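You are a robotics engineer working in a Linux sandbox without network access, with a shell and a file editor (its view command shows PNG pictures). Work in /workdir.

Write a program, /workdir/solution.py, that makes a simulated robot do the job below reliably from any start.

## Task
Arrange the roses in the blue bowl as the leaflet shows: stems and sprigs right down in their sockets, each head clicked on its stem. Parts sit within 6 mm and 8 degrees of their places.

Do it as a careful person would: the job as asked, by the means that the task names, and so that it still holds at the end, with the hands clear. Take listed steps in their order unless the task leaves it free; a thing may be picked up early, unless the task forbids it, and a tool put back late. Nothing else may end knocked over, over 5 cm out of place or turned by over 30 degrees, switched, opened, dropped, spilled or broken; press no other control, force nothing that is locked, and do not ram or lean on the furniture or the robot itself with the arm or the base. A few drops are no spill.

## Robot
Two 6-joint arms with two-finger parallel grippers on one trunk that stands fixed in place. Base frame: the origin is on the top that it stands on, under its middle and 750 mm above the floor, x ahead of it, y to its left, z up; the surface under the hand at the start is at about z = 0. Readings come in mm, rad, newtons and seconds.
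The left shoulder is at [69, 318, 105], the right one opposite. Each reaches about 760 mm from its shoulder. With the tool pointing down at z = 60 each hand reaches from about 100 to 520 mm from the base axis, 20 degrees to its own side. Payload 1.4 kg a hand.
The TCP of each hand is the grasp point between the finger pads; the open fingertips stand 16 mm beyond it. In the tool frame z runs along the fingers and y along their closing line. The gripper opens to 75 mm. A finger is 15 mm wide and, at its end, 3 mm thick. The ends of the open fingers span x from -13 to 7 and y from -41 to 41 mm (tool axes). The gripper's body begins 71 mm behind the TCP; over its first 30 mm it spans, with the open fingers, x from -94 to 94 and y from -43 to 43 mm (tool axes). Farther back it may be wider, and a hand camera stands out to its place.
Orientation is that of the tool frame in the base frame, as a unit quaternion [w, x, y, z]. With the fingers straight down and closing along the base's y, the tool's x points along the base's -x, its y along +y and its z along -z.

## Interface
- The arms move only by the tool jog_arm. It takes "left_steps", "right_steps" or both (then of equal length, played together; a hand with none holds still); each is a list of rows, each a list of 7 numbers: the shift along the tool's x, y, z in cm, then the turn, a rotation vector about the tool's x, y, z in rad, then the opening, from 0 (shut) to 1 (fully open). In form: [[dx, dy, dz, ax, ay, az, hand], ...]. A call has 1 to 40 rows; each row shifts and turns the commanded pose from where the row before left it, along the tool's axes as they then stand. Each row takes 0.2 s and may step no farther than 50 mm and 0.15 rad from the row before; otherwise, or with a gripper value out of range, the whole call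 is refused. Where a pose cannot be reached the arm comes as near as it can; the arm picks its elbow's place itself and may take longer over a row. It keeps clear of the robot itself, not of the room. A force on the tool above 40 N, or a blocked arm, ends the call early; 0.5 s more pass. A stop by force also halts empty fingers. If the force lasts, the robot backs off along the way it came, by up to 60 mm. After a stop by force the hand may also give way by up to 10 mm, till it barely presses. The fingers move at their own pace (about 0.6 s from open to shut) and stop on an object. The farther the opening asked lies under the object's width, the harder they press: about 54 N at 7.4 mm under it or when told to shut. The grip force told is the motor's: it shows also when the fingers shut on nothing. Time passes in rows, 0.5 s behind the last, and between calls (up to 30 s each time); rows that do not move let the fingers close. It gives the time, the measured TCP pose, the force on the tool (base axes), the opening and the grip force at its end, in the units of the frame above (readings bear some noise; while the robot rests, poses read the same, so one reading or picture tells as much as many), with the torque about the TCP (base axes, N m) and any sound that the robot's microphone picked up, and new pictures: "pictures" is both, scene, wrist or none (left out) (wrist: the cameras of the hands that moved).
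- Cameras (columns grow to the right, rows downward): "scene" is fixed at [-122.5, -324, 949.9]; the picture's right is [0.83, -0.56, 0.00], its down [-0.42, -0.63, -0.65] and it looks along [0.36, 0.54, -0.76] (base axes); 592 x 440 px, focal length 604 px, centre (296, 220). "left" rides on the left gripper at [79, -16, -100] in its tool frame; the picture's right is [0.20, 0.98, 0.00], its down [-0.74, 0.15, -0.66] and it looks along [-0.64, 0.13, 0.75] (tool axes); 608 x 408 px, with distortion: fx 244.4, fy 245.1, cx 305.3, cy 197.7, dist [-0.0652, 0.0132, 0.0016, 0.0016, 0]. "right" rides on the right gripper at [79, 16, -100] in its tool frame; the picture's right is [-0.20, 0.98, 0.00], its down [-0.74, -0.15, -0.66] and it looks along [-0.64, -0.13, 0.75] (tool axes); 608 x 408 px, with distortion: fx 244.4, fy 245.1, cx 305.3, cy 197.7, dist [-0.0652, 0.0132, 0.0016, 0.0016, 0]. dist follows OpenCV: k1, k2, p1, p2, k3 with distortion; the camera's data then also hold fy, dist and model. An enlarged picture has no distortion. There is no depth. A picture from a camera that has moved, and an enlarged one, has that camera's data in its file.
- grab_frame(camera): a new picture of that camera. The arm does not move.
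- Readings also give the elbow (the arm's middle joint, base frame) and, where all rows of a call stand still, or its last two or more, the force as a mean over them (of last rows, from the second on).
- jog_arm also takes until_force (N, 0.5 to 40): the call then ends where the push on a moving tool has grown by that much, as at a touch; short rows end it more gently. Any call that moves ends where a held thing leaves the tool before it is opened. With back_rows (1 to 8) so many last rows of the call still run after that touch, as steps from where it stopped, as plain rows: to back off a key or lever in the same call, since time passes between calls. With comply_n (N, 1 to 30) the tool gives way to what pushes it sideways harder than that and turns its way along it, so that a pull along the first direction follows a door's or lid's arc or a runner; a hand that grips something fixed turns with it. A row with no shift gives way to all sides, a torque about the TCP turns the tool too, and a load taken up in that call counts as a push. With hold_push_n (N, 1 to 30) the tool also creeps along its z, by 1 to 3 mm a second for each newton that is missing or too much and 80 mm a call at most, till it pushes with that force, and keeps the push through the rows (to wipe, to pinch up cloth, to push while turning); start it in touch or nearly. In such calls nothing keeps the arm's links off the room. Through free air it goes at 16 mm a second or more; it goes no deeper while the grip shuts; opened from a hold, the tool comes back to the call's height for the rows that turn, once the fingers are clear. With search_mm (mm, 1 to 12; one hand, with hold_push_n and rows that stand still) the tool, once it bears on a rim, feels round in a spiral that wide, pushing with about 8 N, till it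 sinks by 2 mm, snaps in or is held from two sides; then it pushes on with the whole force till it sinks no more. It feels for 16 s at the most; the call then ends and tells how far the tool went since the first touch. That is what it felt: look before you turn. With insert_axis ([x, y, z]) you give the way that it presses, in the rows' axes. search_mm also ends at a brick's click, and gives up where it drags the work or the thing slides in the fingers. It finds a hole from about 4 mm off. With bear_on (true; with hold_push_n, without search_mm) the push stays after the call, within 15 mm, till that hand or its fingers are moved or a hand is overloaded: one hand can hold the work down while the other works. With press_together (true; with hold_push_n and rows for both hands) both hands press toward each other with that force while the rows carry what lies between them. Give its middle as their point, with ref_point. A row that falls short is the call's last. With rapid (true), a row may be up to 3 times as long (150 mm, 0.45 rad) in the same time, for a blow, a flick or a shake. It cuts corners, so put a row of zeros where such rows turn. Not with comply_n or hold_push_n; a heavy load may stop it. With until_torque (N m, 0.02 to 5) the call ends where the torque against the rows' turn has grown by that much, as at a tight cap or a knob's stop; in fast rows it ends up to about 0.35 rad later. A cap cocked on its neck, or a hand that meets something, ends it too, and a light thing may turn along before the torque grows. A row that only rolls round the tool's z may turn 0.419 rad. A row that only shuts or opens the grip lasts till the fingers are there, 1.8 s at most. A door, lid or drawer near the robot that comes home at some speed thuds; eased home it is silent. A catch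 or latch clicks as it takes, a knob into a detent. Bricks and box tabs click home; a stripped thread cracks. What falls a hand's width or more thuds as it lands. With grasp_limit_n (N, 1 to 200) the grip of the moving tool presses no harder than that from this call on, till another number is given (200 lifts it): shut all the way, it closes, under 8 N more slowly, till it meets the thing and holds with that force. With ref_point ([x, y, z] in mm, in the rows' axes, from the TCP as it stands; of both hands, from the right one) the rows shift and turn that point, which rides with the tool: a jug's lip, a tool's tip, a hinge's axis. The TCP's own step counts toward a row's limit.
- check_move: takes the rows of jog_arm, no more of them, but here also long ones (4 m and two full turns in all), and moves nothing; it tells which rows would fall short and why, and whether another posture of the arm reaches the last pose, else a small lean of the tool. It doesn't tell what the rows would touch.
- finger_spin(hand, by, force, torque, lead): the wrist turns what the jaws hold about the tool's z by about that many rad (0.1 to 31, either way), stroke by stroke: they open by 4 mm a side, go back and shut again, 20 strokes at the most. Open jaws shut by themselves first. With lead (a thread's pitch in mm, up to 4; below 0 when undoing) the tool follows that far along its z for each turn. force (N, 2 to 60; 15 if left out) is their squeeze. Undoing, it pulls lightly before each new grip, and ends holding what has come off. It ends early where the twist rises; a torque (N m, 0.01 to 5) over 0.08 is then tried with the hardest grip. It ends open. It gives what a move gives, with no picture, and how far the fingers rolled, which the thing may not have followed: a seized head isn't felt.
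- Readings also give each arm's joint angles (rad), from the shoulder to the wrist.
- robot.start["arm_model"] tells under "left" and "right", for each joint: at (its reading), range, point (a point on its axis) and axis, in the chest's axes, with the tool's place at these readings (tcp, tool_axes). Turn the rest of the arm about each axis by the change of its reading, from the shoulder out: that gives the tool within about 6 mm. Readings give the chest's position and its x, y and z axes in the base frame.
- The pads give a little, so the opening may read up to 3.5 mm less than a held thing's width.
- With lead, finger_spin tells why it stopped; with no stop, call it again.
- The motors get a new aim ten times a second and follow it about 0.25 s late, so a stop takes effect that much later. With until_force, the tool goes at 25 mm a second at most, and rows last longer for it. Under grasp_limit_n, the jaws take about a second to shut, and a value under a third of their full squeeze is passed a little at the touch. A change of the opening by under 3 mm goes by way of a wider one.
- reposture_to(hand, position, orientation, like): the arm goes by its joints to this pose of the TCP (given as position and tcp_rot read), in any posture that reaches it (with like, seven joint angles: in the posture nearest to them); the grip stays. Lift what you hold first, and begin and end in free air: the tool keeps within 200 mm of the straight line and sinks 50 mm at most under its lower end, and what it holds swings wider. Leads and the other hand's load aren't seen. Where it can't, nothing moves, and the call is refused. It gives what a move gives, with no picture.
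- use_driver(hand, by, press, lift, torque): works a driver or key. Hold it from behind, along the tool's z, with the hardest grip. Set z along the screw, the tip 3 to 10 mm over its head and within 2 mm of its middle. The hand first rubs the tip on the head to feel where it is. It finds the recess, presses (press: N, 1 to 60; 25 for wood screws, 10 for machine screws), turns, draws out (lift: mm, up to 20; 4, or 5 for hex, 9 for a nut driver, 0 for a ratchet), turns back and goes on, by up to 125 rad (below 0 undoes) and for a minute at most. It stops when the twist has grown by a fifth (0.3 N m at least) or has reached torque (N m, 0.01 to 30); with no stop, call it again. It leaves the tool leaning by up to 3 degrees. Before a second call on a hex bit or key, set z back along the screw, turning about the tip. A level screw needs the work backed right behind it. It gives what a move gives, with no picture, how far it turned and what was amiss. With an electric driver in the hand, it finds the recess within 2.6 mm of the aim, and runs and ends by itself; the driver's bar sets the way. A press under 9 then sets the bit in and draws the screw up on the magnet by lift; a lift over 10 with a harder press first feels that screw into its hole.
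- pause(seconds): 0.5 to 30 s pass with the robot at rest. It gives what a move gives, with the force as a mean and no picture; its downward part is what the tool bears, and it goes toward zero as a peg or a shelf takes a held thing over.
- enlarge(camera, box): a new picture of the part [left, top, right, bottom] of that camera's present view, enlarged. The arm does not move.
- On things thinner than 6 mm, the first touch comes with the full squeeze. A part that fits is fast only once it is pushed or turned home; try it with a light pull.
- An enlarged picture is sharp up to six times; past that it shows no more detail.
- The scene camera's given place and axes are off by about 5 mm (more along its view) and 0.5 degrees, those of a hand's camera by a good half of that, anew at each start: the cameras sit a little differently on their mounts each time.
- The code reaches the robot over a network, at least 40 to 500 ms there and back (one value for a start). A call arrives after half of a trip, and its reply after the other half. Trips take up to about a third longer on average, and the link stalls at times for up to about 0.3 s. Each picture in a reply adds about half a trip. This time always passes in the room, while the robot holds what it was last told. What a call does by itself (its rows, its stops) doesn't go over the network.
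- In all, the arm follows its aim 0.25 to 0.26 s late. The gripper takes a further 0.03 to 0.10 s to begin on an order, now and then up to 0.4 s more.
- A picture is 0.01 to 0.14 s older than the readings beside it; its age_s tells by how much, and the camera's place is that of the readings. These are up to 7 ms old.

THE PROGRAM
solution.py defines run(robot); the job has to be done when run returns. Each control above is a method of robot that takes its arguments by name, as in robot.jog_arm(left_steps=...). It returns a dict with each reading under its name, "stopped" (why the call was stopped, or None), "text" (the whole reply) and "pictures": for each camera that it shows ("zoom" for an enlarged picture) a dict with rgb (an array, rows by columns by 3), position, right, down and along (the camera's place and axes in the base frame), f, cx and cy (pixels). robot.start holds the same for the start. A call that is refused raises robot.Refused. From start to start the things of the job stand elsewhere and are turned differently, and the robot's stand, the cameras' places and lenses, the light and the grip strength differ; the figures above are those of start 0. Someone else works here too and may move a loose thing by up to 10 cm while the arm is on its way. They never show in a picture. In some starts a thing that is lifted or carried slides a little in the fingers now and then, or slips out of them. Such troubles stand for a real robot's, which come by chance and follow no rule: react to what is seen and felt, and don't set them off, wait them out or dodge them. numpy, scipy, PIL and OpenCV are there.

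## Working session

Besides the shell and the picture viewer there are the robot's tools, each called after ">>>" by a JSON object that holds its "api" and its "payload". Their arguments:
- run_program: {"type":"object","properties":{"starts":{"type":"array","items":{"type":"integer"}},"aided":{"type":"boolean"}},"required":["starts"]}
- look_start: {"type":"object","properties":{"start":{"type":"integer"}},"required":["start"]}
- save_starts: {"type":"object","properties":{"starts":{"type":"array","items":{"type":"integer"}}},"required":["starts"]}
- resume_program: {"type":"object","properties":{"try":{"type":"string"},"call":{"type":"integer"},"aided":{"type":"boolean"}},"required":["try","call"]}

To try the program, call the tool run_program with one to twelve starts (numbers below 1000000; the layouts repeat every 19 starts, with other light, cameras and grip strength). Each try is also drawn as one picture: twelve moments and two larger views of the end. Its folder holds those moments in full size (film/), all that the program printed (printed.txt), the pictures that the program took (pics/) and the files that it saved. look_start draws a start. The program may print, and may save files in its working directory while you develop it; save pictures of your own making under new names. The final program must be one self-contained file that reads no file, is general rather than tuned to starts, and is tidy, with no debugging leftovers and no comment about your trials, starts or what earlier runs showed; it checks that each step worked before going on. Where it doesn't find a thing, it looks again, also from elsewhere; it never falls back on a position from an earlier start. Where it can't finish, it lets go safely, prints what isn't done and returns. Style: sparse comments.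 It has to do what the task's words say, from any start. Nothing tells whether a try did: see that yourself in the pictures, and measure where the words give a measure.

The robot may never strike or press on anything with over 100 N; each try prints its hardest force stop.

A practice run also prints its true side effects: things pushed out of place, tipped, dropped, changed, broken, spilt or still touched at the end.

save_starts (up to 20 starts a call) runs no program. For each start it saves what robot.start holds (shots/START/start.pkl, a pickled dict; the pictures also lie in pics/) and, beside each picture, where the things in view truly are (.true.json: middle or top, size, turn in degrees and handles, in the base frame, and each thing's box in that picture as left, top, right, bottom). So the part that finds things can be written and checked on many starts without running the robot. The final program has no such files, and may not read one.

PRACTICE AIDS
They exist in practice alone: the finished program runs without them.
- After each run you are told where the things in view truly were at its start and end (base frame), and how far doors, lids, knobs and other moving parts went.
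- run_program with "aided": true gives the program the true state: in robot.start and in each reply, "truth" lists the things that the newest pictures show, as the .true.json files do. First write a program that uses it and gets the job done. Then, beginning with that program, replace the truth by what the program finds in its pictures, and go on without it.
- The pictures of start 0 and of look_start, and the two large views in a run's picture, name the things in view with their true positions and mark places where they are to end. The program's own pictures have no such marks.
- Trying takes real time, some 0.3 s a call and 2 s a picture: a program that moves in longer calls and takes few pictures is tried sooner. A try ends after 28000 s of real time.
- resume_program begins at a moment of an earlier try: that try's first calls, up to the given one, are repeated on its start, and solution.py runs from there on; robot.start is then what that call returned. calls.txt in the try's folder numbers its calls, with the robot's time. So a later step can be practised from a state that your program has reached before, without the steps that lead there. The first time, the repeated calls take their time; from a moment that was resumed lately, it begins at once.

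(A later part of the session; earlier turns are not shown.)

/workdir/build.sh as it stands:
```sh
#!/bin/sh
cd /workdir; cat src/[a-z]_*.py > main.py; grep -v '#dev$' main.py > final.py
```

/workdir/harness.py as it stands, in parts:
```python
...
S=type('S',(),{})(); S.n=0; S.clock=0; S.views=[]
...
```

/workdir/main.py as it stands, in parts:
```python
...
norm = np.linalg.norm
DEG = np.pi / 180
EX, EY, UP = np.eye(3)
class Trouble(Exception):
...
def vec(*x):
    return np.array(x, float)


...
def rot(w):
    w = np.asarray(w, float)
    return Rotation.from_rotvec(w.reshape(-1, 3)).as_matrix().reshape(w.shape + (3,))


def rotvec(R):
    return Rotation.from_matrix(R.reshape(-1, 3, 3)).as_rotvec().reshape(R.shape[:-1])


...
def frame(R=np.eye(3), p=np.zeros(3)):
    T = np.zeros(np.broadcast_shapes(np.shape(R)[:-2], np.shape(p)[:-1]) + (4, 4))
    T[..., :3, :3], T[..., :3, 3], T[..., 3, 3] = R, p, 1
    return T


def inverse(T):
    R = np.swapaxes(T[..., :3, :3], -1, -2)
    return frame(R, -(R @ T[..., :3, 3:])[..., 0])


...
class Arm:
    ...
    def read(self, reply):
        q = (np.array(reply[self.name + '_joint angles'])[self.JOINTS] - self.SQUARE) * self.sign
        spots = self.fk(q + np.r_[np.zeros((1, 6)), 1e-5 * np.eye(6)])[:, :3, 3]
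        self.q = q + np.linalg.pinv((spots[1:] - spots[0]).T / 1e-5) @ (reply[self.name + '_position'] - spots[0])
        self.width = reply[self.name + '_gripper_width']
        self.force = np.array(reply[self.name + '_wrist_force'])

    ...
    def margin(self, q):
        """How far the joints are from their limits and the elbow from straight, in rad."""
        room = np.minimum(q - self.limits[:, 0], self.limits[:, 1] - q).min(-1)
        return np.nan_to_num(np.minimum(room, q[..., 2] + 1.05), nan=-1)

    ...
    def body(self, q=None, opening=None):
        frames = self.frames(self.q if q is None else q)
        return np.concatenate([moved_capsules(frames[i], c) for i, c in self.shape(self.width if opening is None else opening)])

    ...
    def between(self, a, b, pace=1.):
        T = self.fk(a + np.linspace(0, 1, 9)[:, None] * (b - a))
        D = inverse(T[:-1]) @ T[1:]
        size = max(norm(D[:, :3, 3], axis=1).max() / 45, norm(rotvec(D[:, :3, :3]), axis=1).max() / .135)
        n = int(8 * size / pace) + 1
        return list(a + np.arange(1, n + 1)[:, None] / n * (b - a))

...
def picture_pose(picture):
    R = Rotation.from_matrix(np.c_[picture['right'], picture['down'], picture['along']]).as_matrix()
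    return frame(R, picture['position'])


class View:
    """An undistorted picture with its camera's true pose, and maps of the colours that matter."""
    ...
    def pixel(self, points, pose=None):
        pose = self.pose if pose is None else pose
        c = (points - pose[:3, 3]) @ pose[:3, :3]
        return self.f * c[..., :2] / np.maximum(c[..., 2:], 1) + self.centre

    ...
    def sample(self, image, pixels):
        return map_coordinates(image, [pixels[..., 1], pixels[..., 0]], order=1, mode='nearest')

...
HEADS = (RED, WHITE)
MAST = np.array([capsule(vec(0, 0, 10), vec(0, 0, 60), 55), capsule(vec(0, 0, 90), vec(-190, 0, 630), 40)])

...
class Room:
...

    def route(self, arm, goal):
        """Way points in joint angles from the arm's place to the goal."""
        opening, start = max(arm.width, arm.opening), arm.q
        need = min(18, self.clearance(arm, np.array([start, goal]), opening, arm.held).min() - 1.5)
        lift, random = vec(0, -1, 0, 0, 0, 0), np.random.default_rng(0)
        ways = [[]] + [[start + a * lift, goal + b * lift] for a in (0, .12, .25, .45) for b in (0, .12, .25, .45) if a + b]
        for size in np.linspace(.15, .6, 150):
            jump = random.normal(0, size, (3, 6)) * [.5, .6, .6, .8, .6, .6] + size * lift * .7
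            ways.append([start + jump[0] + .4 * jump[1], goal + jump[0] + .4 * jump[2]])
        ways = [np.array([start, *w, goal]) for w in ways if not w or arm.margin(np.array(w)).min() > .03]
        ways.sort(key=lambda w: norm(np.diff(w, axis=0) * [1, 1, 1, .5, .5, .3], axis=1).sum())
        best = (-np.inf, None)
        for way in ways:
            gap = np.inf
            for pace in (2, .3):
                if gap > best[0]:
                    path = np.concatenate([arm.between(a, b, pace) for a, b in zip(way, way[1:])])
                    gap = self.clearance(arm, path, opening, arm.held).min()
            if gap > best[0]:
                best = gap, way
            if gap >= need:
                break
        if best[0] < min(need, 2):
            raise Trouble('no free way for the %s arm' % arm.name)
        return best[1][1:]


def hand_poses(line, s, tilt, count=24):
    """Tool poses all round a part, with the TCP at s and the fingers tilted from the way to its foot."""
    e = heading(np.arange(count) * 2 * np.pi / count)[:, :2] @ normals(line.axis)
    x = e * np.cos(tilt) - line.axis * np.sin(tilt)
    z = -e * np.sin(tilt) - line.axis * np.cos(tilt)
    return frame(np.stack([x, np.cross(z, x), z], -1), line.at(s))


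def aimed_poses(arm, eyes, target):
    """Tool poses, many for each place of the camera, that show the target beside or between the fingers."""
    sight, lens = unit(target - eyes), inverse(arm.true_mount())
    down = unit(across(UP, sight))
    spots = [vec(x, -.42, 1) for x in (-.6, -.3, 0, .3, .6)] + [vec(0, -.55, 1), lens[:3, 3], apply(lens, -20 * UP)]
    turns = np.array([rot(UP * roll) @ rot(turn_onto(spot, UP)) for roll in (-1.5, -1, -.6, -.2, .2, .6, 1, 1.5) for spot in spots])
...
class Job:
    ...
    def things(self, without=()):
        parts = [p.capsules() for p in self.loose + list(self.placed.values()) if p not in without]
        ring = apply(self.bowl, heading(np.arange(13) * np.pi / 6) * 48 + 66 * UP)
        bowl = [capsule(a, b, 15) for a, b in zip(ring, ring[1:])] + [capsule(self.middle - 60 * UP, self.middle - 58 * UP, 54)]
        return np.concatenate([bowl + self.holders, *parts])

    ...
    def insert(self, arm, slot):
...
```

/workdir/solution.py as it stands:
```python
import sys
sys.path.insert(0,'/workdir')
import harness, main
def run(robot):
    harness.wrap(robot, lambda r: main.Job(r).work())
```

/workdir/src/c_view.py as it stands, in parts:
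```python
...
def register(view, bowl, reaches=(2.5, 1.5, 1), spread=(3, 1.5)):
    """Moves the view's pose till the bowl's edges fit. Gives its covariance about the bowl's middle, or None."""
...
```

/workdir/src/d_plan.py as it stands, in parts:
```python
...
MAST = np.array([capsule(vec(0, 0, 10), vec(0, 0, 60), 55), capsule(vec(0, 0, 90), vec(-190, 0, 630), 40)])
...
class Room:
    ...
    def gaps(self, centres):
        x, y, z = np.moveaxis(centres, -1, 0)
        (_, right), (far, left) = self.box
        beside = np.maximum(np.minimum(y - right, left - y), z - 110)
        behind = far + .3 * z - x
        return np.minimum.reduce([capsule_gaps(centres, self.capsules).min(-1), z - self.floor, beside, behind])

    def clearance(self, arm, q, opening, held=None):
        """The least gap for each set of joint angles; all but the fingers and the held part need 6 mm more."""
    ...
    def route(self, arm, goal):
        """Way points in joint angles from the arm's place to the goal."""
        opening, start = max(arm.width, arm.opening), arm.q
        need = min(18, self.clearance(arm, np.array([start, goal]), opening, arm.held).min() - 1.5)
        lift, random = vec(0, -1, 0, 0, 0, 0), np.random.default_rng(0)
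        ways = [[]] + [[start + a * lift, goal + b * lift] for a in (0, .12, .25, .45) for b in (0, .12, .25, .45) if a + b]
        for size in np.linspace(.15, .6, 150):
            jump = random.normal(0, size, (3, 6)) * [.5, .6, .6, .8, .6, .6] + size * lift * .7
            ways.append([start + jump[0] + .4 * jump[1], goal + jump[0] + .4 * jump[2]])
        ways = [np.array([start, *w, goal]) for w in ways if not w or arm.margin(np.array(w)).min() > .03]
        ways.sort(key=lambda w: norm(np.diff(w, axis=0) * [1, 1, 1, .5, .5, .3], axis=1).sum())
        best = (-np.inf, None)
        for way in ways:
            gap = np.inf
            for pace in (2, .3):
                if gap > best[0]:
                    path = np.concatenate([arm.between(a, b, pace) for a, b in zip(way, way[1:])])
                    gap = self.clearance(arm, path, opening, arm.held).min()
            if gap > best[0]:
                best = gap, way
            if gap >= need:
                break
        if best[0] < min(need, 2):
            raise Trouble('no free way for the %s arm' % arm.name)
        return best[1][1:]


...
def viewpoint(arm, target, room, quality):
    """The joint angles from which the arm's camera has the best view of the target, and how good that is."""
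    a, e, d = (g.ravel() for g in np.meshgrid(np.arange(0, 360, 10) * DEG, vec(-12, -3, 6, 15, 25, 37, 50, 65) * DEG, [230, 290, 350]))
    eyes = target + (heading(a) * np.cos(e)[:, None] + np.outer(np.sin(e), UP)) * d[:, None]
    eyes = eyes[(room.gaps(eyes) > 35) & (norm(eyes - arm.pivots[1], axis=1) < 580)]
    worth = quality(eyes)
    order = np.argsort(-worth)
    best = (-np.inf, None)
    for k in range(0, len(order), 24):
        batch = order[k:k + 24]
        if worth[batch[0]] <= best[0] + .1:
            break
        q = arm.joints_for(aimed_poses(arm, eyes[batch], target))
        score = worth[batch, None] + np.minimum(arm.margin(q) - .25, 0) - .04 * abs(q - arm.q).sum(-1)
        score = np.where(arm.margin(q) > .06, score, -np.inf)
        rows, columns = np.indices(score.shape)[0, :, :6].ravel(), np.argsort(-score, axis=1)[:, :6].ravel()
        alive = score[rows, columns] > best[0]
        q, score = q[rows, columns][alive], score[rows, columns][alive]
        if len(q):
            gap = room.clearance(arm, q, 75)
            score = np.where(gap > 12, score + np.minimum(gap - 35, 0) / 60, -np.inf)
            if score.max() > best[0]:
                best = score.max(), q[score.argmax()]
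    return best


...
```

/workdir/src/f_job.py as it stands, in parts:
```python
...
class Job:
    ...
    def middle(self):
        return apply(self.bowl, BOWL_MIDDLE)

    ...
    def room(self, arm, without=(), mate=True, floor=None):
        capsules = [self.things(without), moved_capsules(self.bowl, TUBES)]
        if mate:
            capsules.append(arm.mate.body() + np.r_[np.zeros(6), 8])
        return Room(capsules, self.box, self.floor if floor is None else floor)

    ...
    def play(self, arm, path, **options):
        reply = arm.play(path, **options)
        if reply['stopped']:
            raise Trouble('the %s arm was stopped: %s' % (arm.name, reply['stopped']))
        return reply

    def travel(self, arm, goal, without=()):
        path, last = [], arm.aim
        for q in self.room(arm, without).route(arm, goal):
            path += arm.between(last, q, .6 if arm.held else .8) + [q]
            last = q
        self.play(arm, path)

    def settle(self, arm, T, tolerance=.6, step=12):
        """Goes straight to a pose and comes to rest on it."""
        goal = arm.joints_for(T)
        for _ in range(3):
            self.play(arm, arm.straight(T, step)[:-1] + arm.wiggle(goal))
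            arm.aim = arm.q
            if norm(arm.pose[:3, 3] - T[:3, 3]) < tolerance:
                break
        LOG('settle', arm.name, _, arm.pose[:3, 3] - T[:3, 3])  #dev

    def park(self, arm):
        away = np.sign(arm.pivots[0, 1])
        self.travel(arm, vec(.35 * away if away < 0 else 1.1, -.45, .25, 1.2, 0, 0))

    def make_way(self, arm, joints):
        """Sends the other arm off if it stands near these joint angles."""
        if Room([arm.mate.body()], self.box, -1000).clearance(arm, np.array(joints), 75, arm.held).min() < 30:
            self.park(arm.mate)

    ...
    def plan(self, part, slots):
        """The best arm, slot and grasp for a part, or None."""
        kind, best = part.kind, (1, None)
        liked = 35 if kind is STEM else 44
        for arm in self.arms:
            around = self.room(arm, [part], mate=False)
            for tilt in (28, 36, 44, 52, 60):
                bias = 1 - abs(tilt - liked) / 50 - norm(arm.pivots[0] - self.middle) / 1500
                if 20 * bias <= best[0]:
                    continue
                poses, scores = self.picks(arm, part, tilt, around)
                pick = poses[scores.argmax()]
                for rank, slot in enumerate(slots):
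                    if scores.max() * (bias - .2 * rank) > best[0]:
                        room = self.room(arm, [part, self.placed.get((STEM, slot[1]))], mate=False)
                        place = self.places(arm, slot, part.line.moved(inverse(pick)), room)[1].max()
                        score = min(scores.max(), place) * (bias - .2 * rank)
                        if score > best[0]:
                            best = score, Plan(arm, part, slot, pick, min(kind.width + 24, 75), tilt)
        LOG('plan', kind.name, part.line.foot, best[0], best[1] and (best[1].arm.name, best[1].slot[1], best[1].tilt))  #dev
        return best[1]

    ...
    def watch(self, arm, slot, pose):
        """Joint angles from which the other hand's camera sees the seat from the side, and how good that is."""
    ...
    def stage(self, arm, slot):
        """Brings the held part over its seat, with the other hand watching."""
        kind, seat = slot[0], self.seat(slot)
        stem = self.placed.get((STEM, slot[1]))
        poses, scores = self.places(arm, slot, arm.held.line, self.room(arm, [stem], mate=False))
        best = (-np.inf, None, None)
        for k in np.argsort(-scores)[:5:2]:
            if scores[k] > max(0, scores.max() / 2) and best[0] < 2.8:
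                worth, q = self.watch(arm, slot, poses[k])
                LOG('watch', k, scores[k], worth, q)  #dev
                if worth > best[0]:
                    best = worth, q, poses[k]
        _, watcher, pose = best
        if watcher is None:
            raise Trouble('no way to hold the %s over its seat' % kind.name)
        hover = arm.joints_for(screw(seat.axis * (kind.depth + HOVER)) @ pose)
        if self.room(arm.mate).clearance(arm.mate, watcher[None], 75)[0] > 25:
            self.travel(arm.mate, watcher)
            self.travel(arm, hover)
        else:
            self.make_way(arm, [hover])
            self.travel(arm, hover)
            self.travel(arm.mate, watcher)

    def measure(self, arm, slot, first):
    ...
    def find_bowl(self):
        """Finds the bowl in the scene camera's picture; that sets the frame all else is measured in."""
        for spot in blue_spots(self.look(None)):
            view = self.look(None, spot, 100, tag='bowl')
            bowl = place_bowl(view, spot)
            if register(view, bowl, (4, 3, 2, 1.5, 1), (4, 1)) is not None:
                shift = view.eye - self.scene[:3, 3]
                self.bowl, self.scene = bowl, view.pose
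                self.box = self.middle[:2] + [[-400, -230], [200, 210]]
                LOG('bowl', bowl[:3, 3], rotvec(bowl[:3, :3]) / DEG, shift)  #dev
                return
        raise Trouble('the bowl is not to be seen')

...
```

```bash
cd /workdir; python3 - <<'E'
s=open('src/f_job.py').read()
s=s.replace("bias = 1 - abs(tilt - liked) / 50 - norm(arm.pivots[0] - self.middle) / 1500","bias = np.exp(-abs(tilt - liked) / 45 - norm(arm.pivots[0] - self.middle) / 800)")
s=s.replace("(bias - .2 * rank)","bias * .7 ** rank").replace("kind, best = part.kind, (1, None)","kind, best = part.kind, (0, None)")
open('src/f_job.py','w').write(s)
E
./build.sh; time python3 tools/stub.py 0; grep -v "settle\|push\|align\|held\|seated\|pre \|grip" /tmp/dry/out.txt | tail -32; python3 tools/stub.py 6; grep -v "settle\|push\|align\|held\|seated\|pre \|grip" /tmp/dry/out.txt | tail -42
```

```text
e "/workdir/main.py", line 909, in travel
    for q in self.room(arm, without).route(arm, goal):
             ~~~~~~~~~~~~~~~~~~~~~~~~~~~~~^^^^^^^^^^^
  File "/workdir/main.py", line 756, in route
    raise Trouble('no free way for the %s arm' % arm.name)
main.Trouble: no free way for the right arm

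[75 123s cpu4] watch 0 20.00 3.90 [ 0.97 -0.04  0.03  0.82 -0.   -0.05]
[89 142s cpu4] plan stem [396.89 360.6    8.  ] 9.74 ('left', 5, 52)
[95 155s cpu5] watch 24 20.00 2.98 [ 0.54  0.71 -0.37  0.64 -1.3  -1.31]
[109 178s cpu5] plan stem [448.89 360.6    8.  ] 11.62 ('left', 3, 36)
[115 197s cpu7] watch 12 20.00 3.86 [ 0.85  0.43 -0.76  1.22 -0.37  0.09]
[129 219s cpu7] plan stem [500.89 360.6    8.  ] 13.89 ('left', 4, 36)
[135 232s cpu7] watch 26 20.00 3.57 [ 0.87  0.35 -0.36  0.7  -0.55 -1.45]
[149 256s cpu7] plan sprig [420.89 125.6    8.  ] 5.42 ('left', 8, 28)
[155 274s cpu8] watch 25 17.97 3.20 [ 1.46  0.31  0.55 -0.24  0.73  0.89]
[156 280s cpu9] Traceback (most recent call last):
  File "/workdir/harness.py", line 36, in wrap
    try: fn(Spy(robot))
         ~~^^^^^^^^^^^^
  File "/workdir/solution.py", line 5, in <lambda>
    harness.wrap(robot, lambda r: main.Job(r).work())
                                  ~~~~~~~~~~~~~~~~^^
  File "/workdir/main.py", line 1225, in work
    self.place(plan)
    ~~~~~~~~~~^^^^^^
  File "/workdir/main.py", line 1209, in place
    self.stage(plan.arm, plan.slot)
    ~~~~~~~~~~^^^^^^^^^^^^^^^^^^^^^
  File "/workdir/main.py", line 1121, in stage
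    self.travel(arm.mate, watcher)
    ~~~~~~~~~~~^^^^^^^^^^^^^^^^^^^
  File "/workdir/main.py", line 909, in travel
    for q in self.room(arm, without).route(arm, goal):
             ~~~~~~~~~~~~~~~~~~~~~~~~~~~~~^^^^^^^^^^^
  File "/workdir/main.py", line 756, in route
    raise Trouble('no free way for the %s arm' % arm.name)
main.Trouble: no free way for the right arm

e "/workdir/main.py", line 909, in travel
    for q in self.room(arm, without).route(arm, goal):
             ~~~~~~~~~~~~~~~~~~~~~~~~~~~~~^^^^^^^^^^^
  File "/workdir/main.py", line 756, in route
    raise Trouble('no free way for the %s arm' % arm.name)
main.Trouble: no free way for the right arm

[2 0s cpu1] bowl [277.63 259.79   0.  ] [0. 0. 2.] [18.64 -9.93 14.84]
[29 40s cpu2] plan stem [249.24 413.89   8.  ] 11.38 ('left', 0, 36)
[35 50s cpu2] watch 33 15.36 3.90 [ 0.88 -0.06  0.28  0.46 -0.04 -0.07]
[49 68s cpu2] plan stem [301.21 415.7    8.  ] 14.81 ('left', 2, 36)
[55 82s cpu2] watch 30 20.00 3.86 [ 1.28 -0.03  0.26  0.69  0.01  0.14]
[69 103s cpu3] plan stem [197.27 412.07   8.  ] 14.81 ('left', 1, 36)
[75 117s cpu3] watch 0 20.00 3.89 [ 1.16 -0.04  0.04  0.64 -0.09 -0.04]
[89 136s cpu3] plan stem [353.17 417.52   8.  ] 12.40 ('left', 5, 44)
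[95 150s cpu4] watch 21 20.00 3.63 [ 1.24  0.22  0.42 -0.02  0.17  0.16]
[109 174s cpu4] plan stem [405.14 419.33   8.  ] 11.78 ('left', 3, 36)
[115 192s cpu5] watch 13 15.91 3.82 [ 0.86  0.22 -0.06  0.29 -0.37 -1.06]
[129 214s cpu5] plan stem [457.11 421.15   8.  ] 9.33 ('left', 4, 28)
[135 228s cpu6] watch 29 14.40 3.16 [ 1.2   0.23  0.52 -0.24 -0.23  0.36]
[149 253s cpu6] plan sprig [385.36 183.5    8.  ] 4.12 ('left', 8, 28)
[155 270s cpu6] watch 25 11.08 3.04 [1.66 0.47 0.01 0.63 0.74 1.  ]
[156 275s cpu8] Traceback (most recent call last):
  File "/workdir/harness.py", line 36, in wrap
    try: fn(Spy(robot))
         ~~^^^^^^^^^^^^
  File "/workdir/solution.py", line 5, in <lambda>
    harness.wrap(robot, lambda r: main.Job(r).work())
                                  ~~~~~~~~~~~~~~~~^^
  File "/workdir/main.py", line 1225, in work
    self.place(plan)
    ~~~~~~~~~~^^^^^^
  File "/workdir/main.py", line 1209, in place
    self.stage(plan.arm, plan.slot)
    ~~~~~~~~~~^^^^^^^^^^^^^^^^^^^^^
  File "/workdir/main.py", line 1121, in stage
    self.travel(arm.mate, watcher)
    ~~~~~~~~~~~^^^^^^^^^^^^^^^^^^^
  File "/workdir/main.py", line 909, in travel
    for q in self.room(arm, without).route(arm, goal):
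             ~~~~~~~~~~~~~~~~~~~~~~~~~~~~~^^^^^^^^^^^
  File "/workdir/main.py", line 756, in route
    raise Trouble('no free way for the %s arm' % arm.name)
main.Trouble: no free way for the right arm

real	0m9.307s
user	0m9.137s
sys	0m0.372s
```

```bash
cd /workdir; python3 - <<'E'
s=open('src/d_plan.py').read()
s=s.replace('''        if best[0] < min(need, 2):
            raise Trouble('no free way for the %s arm' % arm.name)
        return best[1][1:]''','''        return best[1][1:] if best[0] >= min(need, 6) else None''')
s=s.replace('''"""Way points in joint angles from the arm's place to the goal."""''','''"""Way points in joint angles from the arm's place to the goal, or None."""''')
s=s.replace('''        need = min(18, self.clearance(arm, np.array([start, goal]), opening, arm.held).min() - 1.5)
''','''        ends = self.clearance(arm, np.array([start, goal]), opening, arm.held)
        if ends[1] < 0:
            return None
        need = min(18, ends.min() - 1.5)
''')
open('src/d_plan.py','w').write(s)
s=open('src/f_job.py').read()
i=s.index('    def travel('); j=s.index('    def settle(')
s=s[:i]+'''    def follow(self, arm, way):
        path, last = [], arm.aim
        for q in way:
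            path += arm.between(last, q, .6 if arm.held else .8) + [q]
            last = q
        self.play(arm, path)

    def travel(self, arm, goal, insist=True):
        """Goes to the goal by a free way; if need be, the other arm is sent off first."""
        way = self.room(arm).route(arm, goal)
        if way is None and insist and not arm.mate.held:
            self.park(arm.mate)
            way = self.room(arm).route(arm, goal)
        if way is not None:
            self.follow(arm, way)
        elif insist:
            raise Trouble('no free way for the %s arm' % arm.name)
        return way is not None

'''+s[j:]
s=s.replace("self.travel(arm, vec(.35 * away if away < 0 else 1.1, -.45, .25, 1.2, 0, 0))","return self.travel(arm, vec(1.1 if away * self.middle[1] > 0 else .2, 0, 0, 0, 0, 0) * away + vec(0, -.45, .25, 1.2, 0, 0), False)")
s=s.replace('''        if self.room(arm.mate).clearance(arm.mate, watcher[None], 75)[0] > 25:
            self.travel(arm.mate, watcher)
            self.travel(arm, hover)
        else:
            self.make_way(arm, [hover])
            self.travel(arm, hover)
            self.travel(arm.mate, watcher)
''','''        if self.room(arm.mate).clearance(arm.mate, watcher[None], 75)[0] > 15:
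            self.travel(arm.mate, watcher, False)
        self.travel(arm, hover)
        if norm(arm.mate.q - watcher) > .05:
            self.travel(arm.mate, watcher)
''')
s=s.replace('''            if register(view, bowl, (4, 3, 2, 1.5, 1), (4, 1)) is not None:
                shift = view.eye - self.scene[:3, 3]
                self.bowl, self.scene = bowl, view.pose
''','''            if register(view, bowl, (4, 3, 2, 1.5, 1), (5, 2)) is not None:
                seen = self.scene @ inverse(view.pose) @ bowl
                self.bowl = frame(rot(UP * rotvec(seen[:3, :3])[2]), bowl[:3, 3])
                self.scene = self.bowl @ inverse(bowl) @ view.pose
''').replace("LOG('bowl', bowl[:3, 3], rotvec(bowl[:3, :3]) / DEG, shift)","LOG('bowl', bowl[:3, 3], rotvec(bowl[:3, :3]) / DEG, rotvec(seen[:3, :3]) / DEG, seen[:3, 3])")
open('src/f_job.py','w').write(s)
E
./build.sh; for n in 0 6; do python3 tools/stub.py $n; grep -v "settle\|push\|align\|held\|seated\|pre \|grip" /tmp/dry/out.txt | sed '2,12d' | cut -c1-110; done
```

```text
 ~~~~~~~~~~^^^^^^^^^^^^^^^^^^^^^
  File "/workdir/main.py", line 1132, in stage
    self.travel(arm.mate, watcher)
    ~~~~~~~~~~~^^^^^^^^^^^^^^^^^^^
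  File "/workdir/main.py", line 924, in travel
    raise Trouble('no free way for the %s arm' % arm.name)
main.Trouble: no free way for the right arm

[2 0s cpu1] bowl [315.89 205.6    0.  ] [0. 0. 0.] [ 0.72 -0.05 -0.01] [319.77 211.56  -8.92]
[135 229s cpu6] watch 26 20.00 3.58 [ 0.87  0.35 -0.36  0.7  -0.55 -1.45]
[149 253s cpu6] plan sprig [420.87 125.58   8.  ] 5.42 ('left', 8, 28)
[155 271s cpu7] watch 25 17.98 3.21 [ 1.46  0.31  0.55 -0.24  0.73  0.89]
[156 276s cpu8] Traceback (most recent call last):
  File "/workdir/harness.py", line 36, in wrap
    try: fn(Spy(robot))
         ~~^^^^^^^^^^^^
  File "/workdir/solution.py", line 5, in <lambda>
    harness.wrap(robot, lambda r: main.Job(r).work())
                                  ~~~~~~~~~~~~~~~~^^
  File "/workdir/main.py", line 1236, in work
    self.place(plan)
    ~~~~~~~~~~^^^^^^
  File "/workdir/main.py", line 1220, in place
    self.stage(plan.arm, plan.slot)
    ~~~~~~~~~~^^^^^^^^^^^^^^^^^^^^^
  File "/workdir/main.py", line 1132, in stage
    self.travel(arm.mate, watcher)
    ~~~~~~~~~~~^^^^^^^^^^^^^^^^^^^
  File "/workdir/main.py", line 924, in travel
    raise Trouble('no free way for the %s arm' % arm.name)
main.Trouble: no free way for the right arm

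 ~~~~~~~~~~^^^^^^^^^^^^^^^^^^^^^
  File "/workdir/main.py", line 1132, in stage
    self.travel(arm.mate, watcher)
    ~~~~~~~~~~~^^^^^^^^^^^^^^^^^^^
  File "/workdir/main.py", line 924, in travel
    raise Trouble('no free way for the %s arm' % arm.name)
main.Trouble: no free way for the right arm

[2 0s cpu1] bowl [277.63 259.79   0.  ] [0. 0. 2.] [ 0.57 -0.38 -0.04] [281.57 265.86  -8.51]
[135 220s cpu4] watch 30 14.31 3.38 [ 1.24  0.07  0.72 -0.53 -0.04 -0.01]
[149 245s cpu5] plan sprig [382.58 179.71   8.  ] 4.35 ('left', 8, 28)
[155 261s cpu5] watch 25 11.70 3.48 [1.66 0.47 0.01 0.63 0.74 1.  ]
[156 266s cpu7] Traceback (most recent call last):
  File "/workdir/harness.py", line 36, in wrap
    try: fn(Spy(robot))
         ~~^^^^^^^^^^^^
  File "/workdir/solution.py", line 5, in <lambda>
    harness.wrap(robot, lambda r: main.Job(r).work())
                                  ~~~~~~~~~~~~~~~~^^
  File "/workdir/main.py", line 1236, in work
    self.place(plan)
    ~~~~~~~~~~^^^^^^
  File "/workdir/main.py", line 1220, in place
    self.stage(plan.arm, plan.slot)
    ~~~~~~~~~~^^^^^^^^^^^^^^^^^^^^^
  File "/workdir/main.py", line 1132, in stage
    self.travel(arm.mate, watcher)
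    ~~~~~~~~~~~^^^^^^^^^^^^^^^^^^^
  File "/workdir/main.py", line 924, in travel
    raise Trouble('no free way for the %s arm' % arm.name)
main.Trouble: no free way for the right arm
```

```bash
cd /workdir; cat >> tools/stub.py <<'E'
E
python3 - <<'E'
s=open('/workdir/src/d_plan.py').read()
s=s.replace("""        return best[1][1:] if best[0] >= min(need, 6) else None""","""        LOG('route', arm.name, ends, best[0], len(best[1]), start, goal) if best[0] < need else 0  #dev
        return best[1][1:] if best[0] >= min(need, 6) else None""")
s=s.replace("""        if ends[1] < 0:
""","""        if ends[1] < 0:
            LOG('route ends', arm.name, ends, goal)  #dev
""")
open('/workdir/src/d_plan.py','w').write(s)
E
./build.sh; python3 tools/stub.py 0 >/dev/null; grep "route" /tmp/dry/out.txt
```

```text
[109 175s cpu6] route right [13.67 76.87] 6.04 4 [ 0.54  0.71 -0.37  0.64 -1.3  -1.31] [-0.2  -0.45  0.25  1.2   0.    0.  ]
[156 276s cpu9] route right [76.86 14.83] -18.96 4 [-0.2  -0.45  0.25  1.2   0.   -0.  ] [ 1.46  0.31  0.55 -0.24  0.73  0.89]
```

```bash
cd /workdir; cat > /tmp/g.py <<'E'
import sys; sys.path.insert(0,'/workdir')
from main import *
import pickle
d=pickle.load(open('/workdir/runs/007_start0/views.pkl','rb'))
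p=pickle.load(open('/workdir/shots/0/start.pkl','rb'))['pictures']['scene']
A=View(d['tips'][0],d['tips'][1]); B=View(p,picture_pose(p)); C=View(d['front'][0],d['front'][1])
y,z=np.meshgrid(np.arange(150,330,2.),np.arange(10,130,2.)); res=[]
for x0 in np.arange(530,590,2):
  for k in np.arange(0,.9,.03):
    P=np.stack([x0+k*z,y,z],-1); a=A.sample(cv2.GaussianBlur(A.light,(0,0),4),A.pixel(P)); best=-1
    for dx in (-4,-2,0,2,4):
      b=B.sample(B.light,B.pixel(P)+[dx,0]); best=max(best,np.corrcoef(a.ravel(),b.ravel())[0,1])
    res.append((best,x0,k))
print(sorted(res)[-5:])
im=p['rgb'][...,::-1].copy(); im=cv2.resize(im,None,fx=2,fy=2)
_,x0,k=max(res)
for z in (0,100,200,260):
    a,b=(B.pixel(vec(x0+k*z,yy,z))*2 for yy in (0,400)); cv2.line(im,tuple(a.astype(int)),tuple(b.astype(int)),(0,0,255),1)
cv2.imwrite('/tmp/a.png',im[0:700,500:])
E
python3 /tmp/g.py
python3 - <<'E'
s=open('/workdir/src/d_plan.py').read()
i=s.index('    def route('); j=s.index('def hand_poses(')
s=s[:i]+'''    def route(self, arm, goal):
        """Way points in joint angles from the arm's place to the goal, or None. Two trees grow toward each other."""
        opening, ends = max(arm.width, arm.opening), np.array([arm.q, goal])
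        gaps = self.clearance(arm, ends, opening, arm.held)
        if not gaps[1] > 0:
            LOG('route ends', arm.name, gaps, goal)  #dev
            return None

        def advance(a, b, spare):
            n = int(norm((b - a) * LEVERS) / 14) + 1
            path = a + np.arange(1, n + 1)[:, None] / n * (b - a)
            wanted = np.minimum(spare, (gaps - 2.5 + norm((path[:, None] - ends) * LEVERS, axis=2) * spare / 250).min(1))
            for k in range(0, n, 12):
                free = self.clearance(arm, path[k:k + 12], opening, arm.held) >= wanted[k:k + 12]
                if not free.all():
                    return (path[k + free.argmin() - 2] if k + free.argmin() > 1 else None), False
            return b, True

        def grow(tree, target, spare):
            way = min(tree, key=lambda w: norm((w[-1] - target) * LEVERS))
            q, arrived = advance(way[-1], target, spare)
            if q is not None:
                tree.append(way + [q])
            return q, arrived

        random, lift = np.random.default_rng(0), vec(0, -1, 0, 0, 0, 0)
        trees = [[ends[0]]], [[ends[1]]]
        for k in range(600):
            spare, side = (18 if k < 300 else 8), k % 2
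            target = ends[side] + lift * .12 * (k // 2)
            if k > 9:
                near = trees[side][random.integers(len(trees[side]))][-1]
                target = near + (random.normal(0, 1, 6) + lift * .7) * random.uniform(20, 130) / LEVERS
            if arm.margin(target) < .03:
                continue
            q, _ = grow(trees[side], target, spare)
            if q is not None and grow(trees[1 - side], q, spare)[1]:
                way, short = trees[0][-1] + trees[1][-1][-2::-1], []
                while len(way) > 1:
                    way = way[next((i for i in range(len(way) - 1, 1, -1) if advance(way[0], way[i], spare)[1]), 1):]
                    short.append(way[0])
                LOG('route', arm.name, gaps, k, len(short)) if k > 9 else 0  #dev
                return short
        LOG('no route', arm.name, gaps, ends)  #dev
        return None


'''+s[j:]
s=s.replace("MAST = np","LEVERS = vec(450, 450, 350, 240, 170, 110)\nMAST = np")
open('/workdir/src/d_plan.py','w').write(s)
E
./build.sh; for n in 0 6; do python3 tools/stub.py $n; grep -v "settle\|push\|align\|held\|seated\|pre \|grip" /tmp/dry/out.txt | sed '2,12d' | cut -c1-110; done
```

```text
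[(np.float64(0.675155613631705), np.int64(540), np.float64(0.51)), (np.float64(0.6760023220563908), np.int64(542), np.float64(0.48)), (np.float64(0.6781778159419966), np.int64(542), np.float64(0.51)), (np.float64(0.6786451480742116), np.int64(546), np.float64(0.44999999999999996)), (np.float64(0.6803870802110539), np.int64(544), np.float64(0.48))]
[2 0s cpu2] bowl [315.89 205.6    0.  ] [0. 0. 0.] [ 0.72 -0.05 -0.01] [319.77 211.56  -8.92]
[110 179s cpu8] no route right [13.67 76.87] [[ 0.54  0.71 -0.37  0.64 -1.3  -1.31]
 [-0.2  -0.45  0.25  1.2   0.    0.  ]]
[115 190s cpu8] watch 12 20.00 3.95 [ 0.63  0.56 -0.28  0.2  -0.96 -1.2 ]
[129 209s cpu8] plan stem [500.92 360.56   8.  ] 13.89 ('left', 4, 36)
[135 223s cpu8] watch 26 20.00 3.58 [ 0.87  0.35 -0.36  0.7  -0.55 -1.45]
[136 229s cpu9] route left [36.02 19.83] 11 2
[149 247s cpu9] plan sprig [420.87 125.58   8.  ] 5.42 ('left', 8, 28)
[155 265s cpu9] watch 25 17.98 3.21 [ 1.46  0.31  0.55 -0.24  0.73  0.89]
[155 265s cpu9] route left [35.52 20.63] 14 2
[156 271s cpu13] route right [76.86 14.83] 466 4
[170 296s cpu13] plan sprig [425.9  300.58   8.  ] 5.78 ('left', 7, 28)
[175 307s cpu13] watch 12 20.00 3.35 [1.53 0.35 0.34 0.02 0.55 0.96]
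[189 325s cpu13] plan sprig [495.9  291.56   8.  ] 11.89 ('left', 6, 52)
[194 335s cpu13] watch 16 20.00 3.89 [ 0.65  0.16  0.19  0.17 -0.7   1.03]
[208 353s cpu14] plan red head [494.87 136.56   8.  ] 6.12 ('left', 0, 36)
[214 367s cpu14] watch 33 12.20 3.92 [ 0.72 -0.29  0.35  0.49 -0.07 -0.  ]
[227 381s cpu14] plan red head [144.86  66.63   0.  ] 3.45 ('left', 2, 44)
[227 381s cpu14] route left [27.27 15.31] 23 3
[232 396s cpu15] watch 1 14.40 3.89 [ 0.62  0.28  0.05  0.05 -0.92 -0.57]
[233 399s cpu15] route left [15.31 23.98] 19 3
[246 418s cpu15] plan red head [494.85  53.56   8.  ] 9.17 ('left', 1, 44)
[252 432s cpu15] watch 30 15.71 3.91 [ 1.2  -0.16  0.23  0.7  -0.01  0.06]
[253 436s cpu16] route left [13.62 23.98] 11 2
[266 456s cpu16] plan white head [328.85  53.6    8.  ] 6.41 ('left', 3, 44)
[267 460s cpu16] route left [27.94 13.62] 21 3
[272 474s cpu16] watch 12 20.00 3.82 [ 0.64  0.3  -0.24  0.28 -0.64 -0.99]
[273 479s cpu18] route left [13.66 23.97] 75 3
[287 507s cpu18] plan white head [482.89 232.56   8.  ] 4.07 ('left', 4, 28)
[293 524s cpu18] watch 31 20.00 3.75 [ 1.25 -0.2   0.53  0.38  0.03 -0.44]
[294 528s cpu18] route left [15.11 23.96] 15 3
[306 544s cpu18] plan white head [411.85  53.58   8.  ] 6.33 ('right', 5, 44)
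[311 555s cpu19] watch 28 20.00 3.88 [-0.54 -0.76  0.38  0.76 -0.09  1.29]
 ~~~~~~~~~~^^^^^^^^^^^^^^^^^^^^^
  File "/workdir/main.py", line 1152, in stage
    self.travel(arm.mate, watcher)
    ~~~~~~~~~~~^^^^^^^^^^^^^^^^^^^
  File "/workdir/main.py", line 944, in travel
    raise Trouble('no free way for the %s arm' % arm.name)
main.Trouble: no free way for the right arm

[2 0s cpu2] bowl [277.63 259.79   0.  ] [0. 0. 2.] [ 0.57 -0.38 -0.04] [281.57 265.86  -8.51]
[135 217s cpu7] watch 30 14.31 3.38 [ 1.24  0.07  0.72 -0.53 -0.04 -0.01]
[136 223s cpu7] route left [36.   19.86] 23 4
[150 245s cpu8] plan sprig [382.58 179.71   8.  ] 4.35 ('left', 8, 28)
[156 260s cpu8] watch 25 11.70 3.48 [1.66 0.47 0.01 0.63 0.74 1.  ]
[156 260s cpu8] route left [35.5  20.66] 14 2
[157 266s cpu13] no route right [77.08 15.74] [[-0.2  -0.45  0.25  1.2  -0.    0.  ]
 [ 1.66  0.47  0.01  0.63  0.74  1.  ]]
[157 266s cpu13] Traceback (most recent call last):
  File "/workdir/harness.py", line 36, in wrap
    try: fn(Spy(robot))
         ~~^^^^^^^^^^^^
  File "/workdir/solution.py", line 5, in <lambda>
    harness.wrap(robot, lambda r: main.Job(r).work())
                                  ~~~~~~~~~~~~~~~~^^
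  File "/workdir/main.py", line 1256, in work
    self.place(plan)
    ~~~~~~~~~~^^^^^^
  File "/workdir/main.py", line 1240, in place
    self.stage(plan.arm, plan.slot)
    ~~~~~~~~~~^^^^^^^^^^^^^^^^^^^^^
  File "/workdir/main.py", line 1152, in stage
    self.travel(arm.mate, watcher)
    ~~~~~~~~~~~^^^^^^^^^^^^^^^^^^^
  File "/workdir/main.py", line 944, in travel
    raise Trouble('no free way for the %s arm' % arm.name)
main.Trouble: no free way for the right arm
```

View /tmp/a.png

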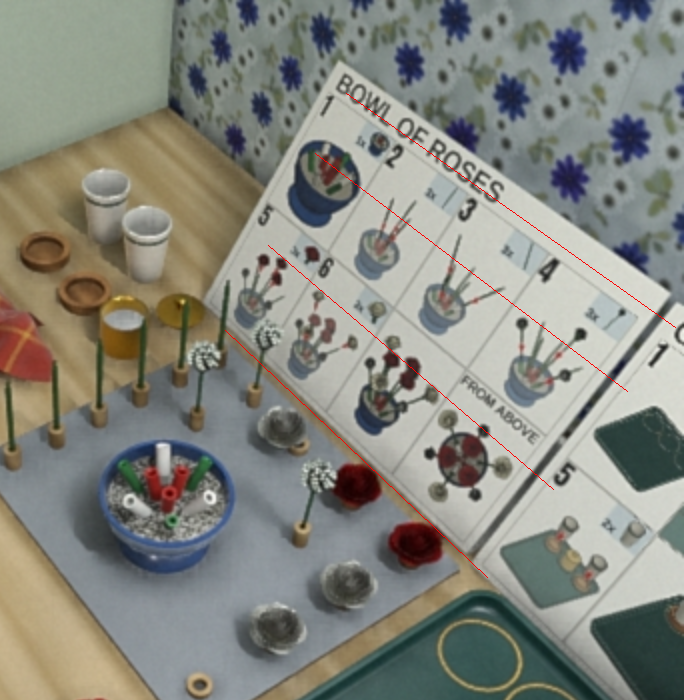

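```bash
cd /workdir; cat >> harness.py <<'E'
def draw(job,extra,name):
    im=np.full((700,1300,3),255,np.uint8)
    sets=[(job.things(),(0,140,0)),(MAST,(90,90,90))]+[(a.body(),c) for a,c in zip(job.arms,((255,0,0),(0,0,255)))]+[(e,(255,0,255)) for e in extra]
    for caps,col in sets:
        ov=im.copy()
        for c in caps:
            for f in (lambda p:(int(400-p[1]*.7),int(560-p[0]*.7)),lambda p:(int(1000-p[1]*.6),int(600-p[2]*.6))):
                cv2.line(ov,f(c[:3]),f(c[3:6]),col,max(1,int(c[6]*1.3)))
        im=cv2.addWeighted(im,.55,ov,.45,0)
    cv2.imwrite(name,im)
_travel=Job.travel
def travel(self,arm,goal,*a):
    try: ok=_travel(self,arm,goal,*a)
    except Trouble: draw(self,[arm.body(goal)],'fail%d.png'%S.n); raise
    if not ok: draw(self,[arm.body(goal)],'fail%d.png'%S.n)
    return ok
Job.travel=travel
E
sed -i 's/far + .3 \* z - x/far + .42 * z - x/' src/d_plan.py; ./build.sh; python3 tools/stub.py 6 >/dev/null; cp /tmp/dry/fail*.png /tmp/; ls /tmp/dry; python3 tools/stub.py 0 >/dev/null; ls /tmp/dry; cp /tmp/dry/fail*.png /tmp/; python3 -c "
import cv2,glob,numpy as np
f=sorted(glob.glob('/tmp/fail*.png')); print(f); cv2.imwrite('/tmp/a.png',cv2.resize(np.vstack([cv2.imread(x)[100:650] for x in f[:3]]),None,fx=.75,fy=.75,interpolation=3))"; rm /tmp/fail*
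```

```text
fail157.png
out.txt
v
views.pkl
out.txt
v
views.pkl
['/tmp/fail157.png']cp: cannot stat '/tmp/dry/fail*.png': No such file or directory
```

View /tmp/a.png

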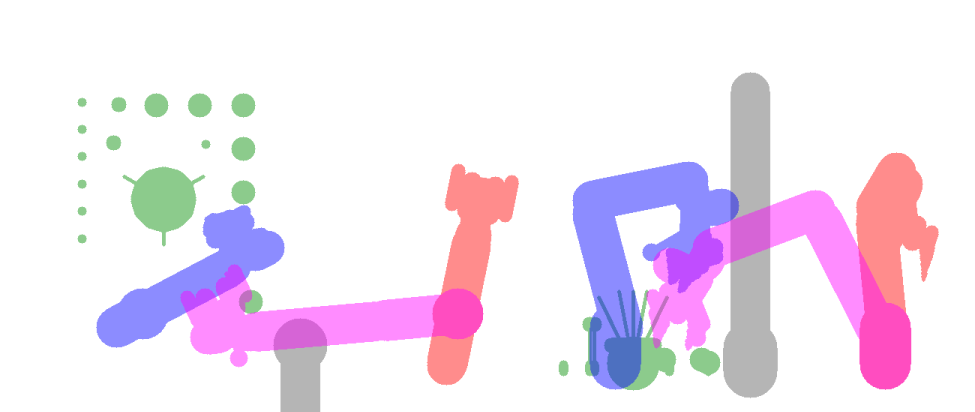

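```bash
cd /workdir; python3 - <<'E'
s=open('src/d_plan.py').read()
s=s.replace('''            gap = room.clearance(arm, q, 75)
            score = np.where(gap > 12, score + np.minimum(gap - 35, 0) / 60, -np.inf)
''','''            folded = np.c_[q[:, :1], np.tile(FOLDED, (len(q), 1))]
            gap = np.min([room.clearance(arm, q + u * (folded - q), 75) for u in (0, .12, .3, .6)], axis=0)
            score = np.where(gap > 14, score + np.minimum(gap - 35, 0) / 40, -np.inf)
''')
s=s.replace("LEVERS = ","FOLDED = vec(-.45, .25, 1.2, 0, 0)\nLEVERS = ",1)
open('src/d_plan.py','w').write(s)
s=open('src/f_job.py').read()
s=s.replace("return self.travel(arm, vec(1.1 if away * self.middle[1] > 0 else .2, 0, 0, 0, 0, 0) * away + vec(0, -.45, .25, 1.2, 0, 0), False)",
"return self.travel(arm, np.r_[away * (1 if away * self.middle[1] > 0 else -.3), FOLDED], False)")
s=s.replace('''        for k in np.argsort(-scores)[:5:2]:
            if scores[k] > max(0, scores.max() / 2) and best[0] < 2.8:
                worth, q = self.watch(arm, slot, poses[k])
                LOG('watch', k, scores[k], worth, q)  #dev
                if worth > best[0]:
                    best = worth, q, poses[k]
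''','''        least = max(0, scores.max() * .4)
        while scores.max() > least and best[0] < 3.2:
            k = scores.argmax()
            worth, q = self.watch(arm, slot, poses[k])
            LOG('watch', k, scores[k], worth, q)  #dev
            if worth > best[0]:
                best = worth, q, poses[k]
            scores[(k + np.arange(-1, 2)) % len(scores)] = 0
''')
open('src/f_job.py','w').write(s)
E
./build.sh; for n in 0 6 12; do python3 tools/stub.py $n; grep -v "settle\|push\|align\|held\|seated\|pre \|grip" /tmp/dry/out.txt | sed '1,10d' | cut -c1-90 | grep -v "route . *.*\] [0-9][0-9] "; done
```

```text
[110 164s cpu6] plan stem [448.92 360.57   8.  ] 11.62 ('left', 3, 36)
[116 178s cpu7] watch 10 20.00 3.89 [ 1.06  0.24 -0.47  1.04  0.01  0.52]
[130 200s cpu7] plan stem [500.92 360.56   8.  ] 13.89 ('left', 4, 36)
[136 212s cpu8] watch 26 20.00 3.60 [ 0.87  0.35 -0.36  0.7  -0.55 -1.45]
[150 235s cpu8] plan sprig [420.87 125.58   8.  ] 5.42 ('left', 8, 28)
[156 252s cpu9] watch 25 17.98 1.23 [ 0.64 -0.3   0.49  0.52 -0.22 -0.23]
[156 252s cpu9] watch 23 14.27 2.60 [ 0.5   0.67 -0.84  1.18 -1.07 -1.84]
[156 252s cpu10] watch 27 13.23 1.64 [ 0.52 -0.11  0.32  0.57 -0.44 -0.43]
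[170 275s cpu10] plan sprig [425.9  300.58   8.  ] 5.78 ('left', 7, 28)
[175 286s cpu11] watch 12 20.00 2.15 [ 0.61  0.64 -0.74  1.18 -1.12  0.36]
[175 286s cpu11] watch 8 19.70 3.90 [ 0.61  0.64 -0.74  1.18 -1.12  0.36]
[189 305s cpu11] plan sprig [495.9  291.56   8.  ] 11.89 ('left', 6, 52)
[194 313s cpu12] watch 16 20.00 3.97 [ 0.36  0.74 -0.69  1.27 -1.11  0.1 ]
[208 329s cpu12] plan red head [494.87 136.56   8.  ] 7.24 ('left', 0, 36)
[214 342s cpu13] watch 33 12.20 3.94 [ 0.72 -0.29  0.35  0.49 -0.07 -0.  ]
[227 356s cpu13] plan red head [144.86  66.63   0.  ] 3.45 ('left', 2, 44)
[232 370s cpu14] watch 1 14.40 3.89 [ 0.62  0.28  0.05  0.05 -0.92 -0.57]
[246 392s cpu14] plan red head [494.85  53.56   8.  ] 9.17 ('left', 1, 44)
[252 406s cpu14] watch 30 15.71 3.93 [ 1.2  -0.16  0.23  0.7  -0.01  0.06]
[266 428s cpu15] plan white head [328.85  53.6    8.  ] 6.41 ('left', 3, 44)
[272 446s cpu16] watch 10 20.00 3.85 [ 0.77  0.26 -0.49  0.95 -0.43  1.11]
[286 469s cpu16] plan white head [482.89 232.56   8.  ] 4.07 ('left', 4, 28)
[293 490s cpu17] watch 26 20.00 3.13 [ 0.73  0.12  0.01  0.3  -0.88 -1.13]
[293 490s cpu17] watch 31 20.00 3.72 [ 1.25 -0.2   0.53  0.38  0.03 -0.44]
[306 509s cpu17] plan white head [411.85  53.58   8.  ] 6.33 ('right', 5, 44)
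[311 520s cpu18] watch 24 20.00 3.35 [-0.16 -0.73  0.11  1.22  0.32  1.61]
rm.aim), 10))
                   ~~~~~~~~~~~~^^^^^^^^^^^^^^^^^^^^^^^^^^^^^^^^^^^^^^^^^^^^^^^^^^^^^^^^^^^^^^^^^^^^^^^^^^^^^^^^
  File "/workdir/main.py", line 322, in straight
    raise Trouble('the %s arm cannot reach along the way' % self.name)
main.Trouble: the left arm cannot reach along the way

[115 171s cpu5] watch 11 20.00 3.87 [ 0.89  0.38 -0.53  0.99 -0.41  0.54]
[129 192s cpu5] plan stem [462.74 414.66   8.  ] 9.28 ('left', 4, 28)
[135 203s cpu5] watch 30 14.31 3.06 [ 1.25 -0.03  0.27  0.69 -0.11 -0.03]
[135 203s cpu5] watch 28 6.99 2.38 [ 1.2   0.3   0.42 -0.11 -0.29  0.34]
[150 227s cpu6] plan sprig [382.58 179.71   8.  ] 4.35 ('left', 8, 28)
[155 237s cpu6] watch 25 11.70 1.68 [ 0.7   0.52 -0.29  0.53 -1.27 -1.93]
[155 237s cpu6] watch 23 9.43 3.02 [ 0.7   0.52 -0.29  0.53 -1.27 -1.93]
[155 237s cpu6] watch 27 5.97 1.66 [ 0.66  0.08  0.14  0.58 -0.47 -0.47]
[155 237s cpu6] route ends left [ 35.5  -38.16] [-1.03 -0.28  0.21  1.4  -0.34  0.34]
[170 263s cpu7] plan sprig [385.7  355.71   8.  ] 5.35 ('left', 7, 28)
[175 275s cpu7] watch 10 14.40 3.38 [ 0.75  0.47 -0.35  0.38 -1.18  0.81]
[189 295s cpu7] plan sprig [457.69 345.66   8.  ] 12.68 ('left', 6, 52)
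[194 305s cpu8] watch 16 20.00 3.97 [ 0.61  0.65 -0.31  0.32 -1.25  0.67]
[208 320s cpu8] plan red head [456.59 190.66   8.  ] 9.74 ('left', 0, 44)
[214 334s cpu8] watch 33 18.60 3.93 [ 0.97 -0.26  0.35  0.39 -0.06  0.01]
[227 349s cpu9] plan red head [456.53 107.66   8.  ] 9.74 ('left', 2, 44)
[233 363s cpu10] watch 0 15.11 3.85 [ 0.63  0.26  0.08  0.03 -0.9  -0.56]
[246 381s cpu10] plan red head [81.52 92.92  0.  ] 3.70 ('left', 1, 44)
[252 396s cpu11] watch 2 6.60 3.04 [ 0.67  0.17  0.11 -0.08 -0.82 -0.85]
[252 396s cpu11] watch 5 6.28 3.04 [ 0.67  0.17  0.11 -0.08 -0.82 -0.85]
[252 396s cpu11] watch 0 5.91 3.72 [ 1.4  -0.07 -0.04  0.63  0.    0.04]
[266 421s cpu12] plan white head [290.53 107.78   8.  ] 8.37 ('left', 5, 44)
[272 438s cpu12] watch 21 11.06 3.90 [ 1.4  -0.11  0.23  0.82  0.3   0.48]
[285 455s cpu13] plan white head [456.64 273.66   8.  ] 9.44 ('left', 3, 44)
[292 474s cpu13] watch 13 20.00 3.83 [ 0.8   0.32 -0.27  0.25 -0.49 -0.93]
[305 491s cpu13] plan white head [373.53 107.72   8.  ] 4.55 ('left', 4, 28)
[311 508s cpu14] watch 29 9.06 2.72 [ 1.22  0.08  0.53 -0.24 -0.37  0.28]
[322 533s cpu15] Traceback (most recent call last):
  File "/workdir/harness.py", line 36, in wrap
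    try: fn(Spy(robot))
         ~~^^^^^^^^^^^^
  File "/workdir/solution.py", line 5, in <lambda>
    harness.wrap(robot, lambda r: main.Job(r).work())
                                  ~~~~~~~~~~~~~~~~^^
  File "/workdir/main.py", line 1260, in work
    self.place(plan)
    ~~~~~~~~~~^^^^^^
  File "/workdir/main.py", line 1247, in place
    self.release(plan.arm, plan.slot)
    ~~~~~~~~~~~~^^^^^^^^^^^^^^^^^^^^^
  File "/workdir/main.py", line 1231, in release
                   ~~~~~~~~~~~~^^^^^^^^^^^^^^^^^^^^^^^^^^^^^^^^^^^^^^^^^^^^^^^^^^^^^^^^^^^
  File "/workdir/main.py", line 322, in straight
    raise Trouble('the %s arm cannot reach along the way' % self.name)
main.Trouble: the left arm cannot reach along the way

[110 159s cpu6] plan stem [456.76 360.56   8.  ] 11.84 ('left', 3, 36)
[116 171s cpu6] watch 10 20.00 3.89 [ 1.04  0.25 -0.48  1.04 -0.    0.51]
[130 190s cpu6] plan stem [508.76 360.56   8.  ] 13.77 ('left', 4, 36)
[136 202s cpu6] watch 26 20.00 3.56 [ 0.86  0.38 -0.4   0.73 -0.56 -1.47]
[150 225s cpu7] plan sprig [428.74 125.56   8.  ] 5.38 ('left', 8, 28)
[156 242s cpu7] watch 25 19.52 1.27 [ 0.62 -0.28  0.47  0.52 -0.24 -0.24]
[156 242s cpu7] watch 23 15.26 3.30 [1.61 0.38 0.24 0.01 1.   0.07]
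[157 249s cpu11] route right [77.41  8.82] 451 5
[171 272s cpu11] plan sprig [433.76 298.56   8.  ] 5.81 ('left', 7, 28)
[176 283s cpu11] watch 12 20.00 3.29 [1.57 0.46 0.12 0.   1.08 0.53]
[191 308s cpu11] plan sprig [503.76 291.56   8.  ] 11.78 ('left', 6, 52)
[196 318s cpu12] watch 16 20.00 3.89 [ 1.31  0.26 -0.08  0.37  0.79 -0.91]
[210 337s cpu12] plan red head [188.75 231.59   0.  ] 3.44 ('left', 0, 44)
[216 354s cpu12] watch 32 20.00 3.94 [ 0.75 -0.08 -0.07  0.84 -0.01 -0.04]
[229 371s cpu13] plan red head [502.74 136.56   8.  ] 9.05 ('left', 2, 44)
[235 382s cpu13] watch 1 14.40 3.84 [ 0.6   0.3   0.01  0.07 -0.93 -0.58]
[248 402s cpu13] plan red head [502.73  53.56   8.  ] 9.05 ('left', 1, 44)
[254 415s cpu14] watch 30 15.64 3.93 [ 1.18 -0.15  0.22  0.7  -0.04  0.04]
[267 434s cpu14] plan white head [336.73  53.57   8.  ] 6.32 ('right', 5, 44)
[272 443s cpu14] watch 24 20.00 3.51 [-0.41 -0.64  0.18  1.31 -0.16  1.64]
[285 459s cpu15] plan white head [502.75 219.56   8.  ] 8.77 ('left', 3, 44)
[291 475s cpu15] watch 10 20.00 3.85 [ 0.75  0.28 -0.51  0.95 -0.44  1.09]
[304 489s cpu15] plan white head [419.73  53.56   8.  ] 4.22 ('left', 4, 28)
[310 505s cpu15] watch 26 20.00 3.08 [ 0.72  0.15 -0.02  0.32 -0.89 -1.14]
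[310 505s cpu16] watch 31 20.00 3.74 [ 1.22 -0.19  0.52  0.39  0.   -0.47]
```

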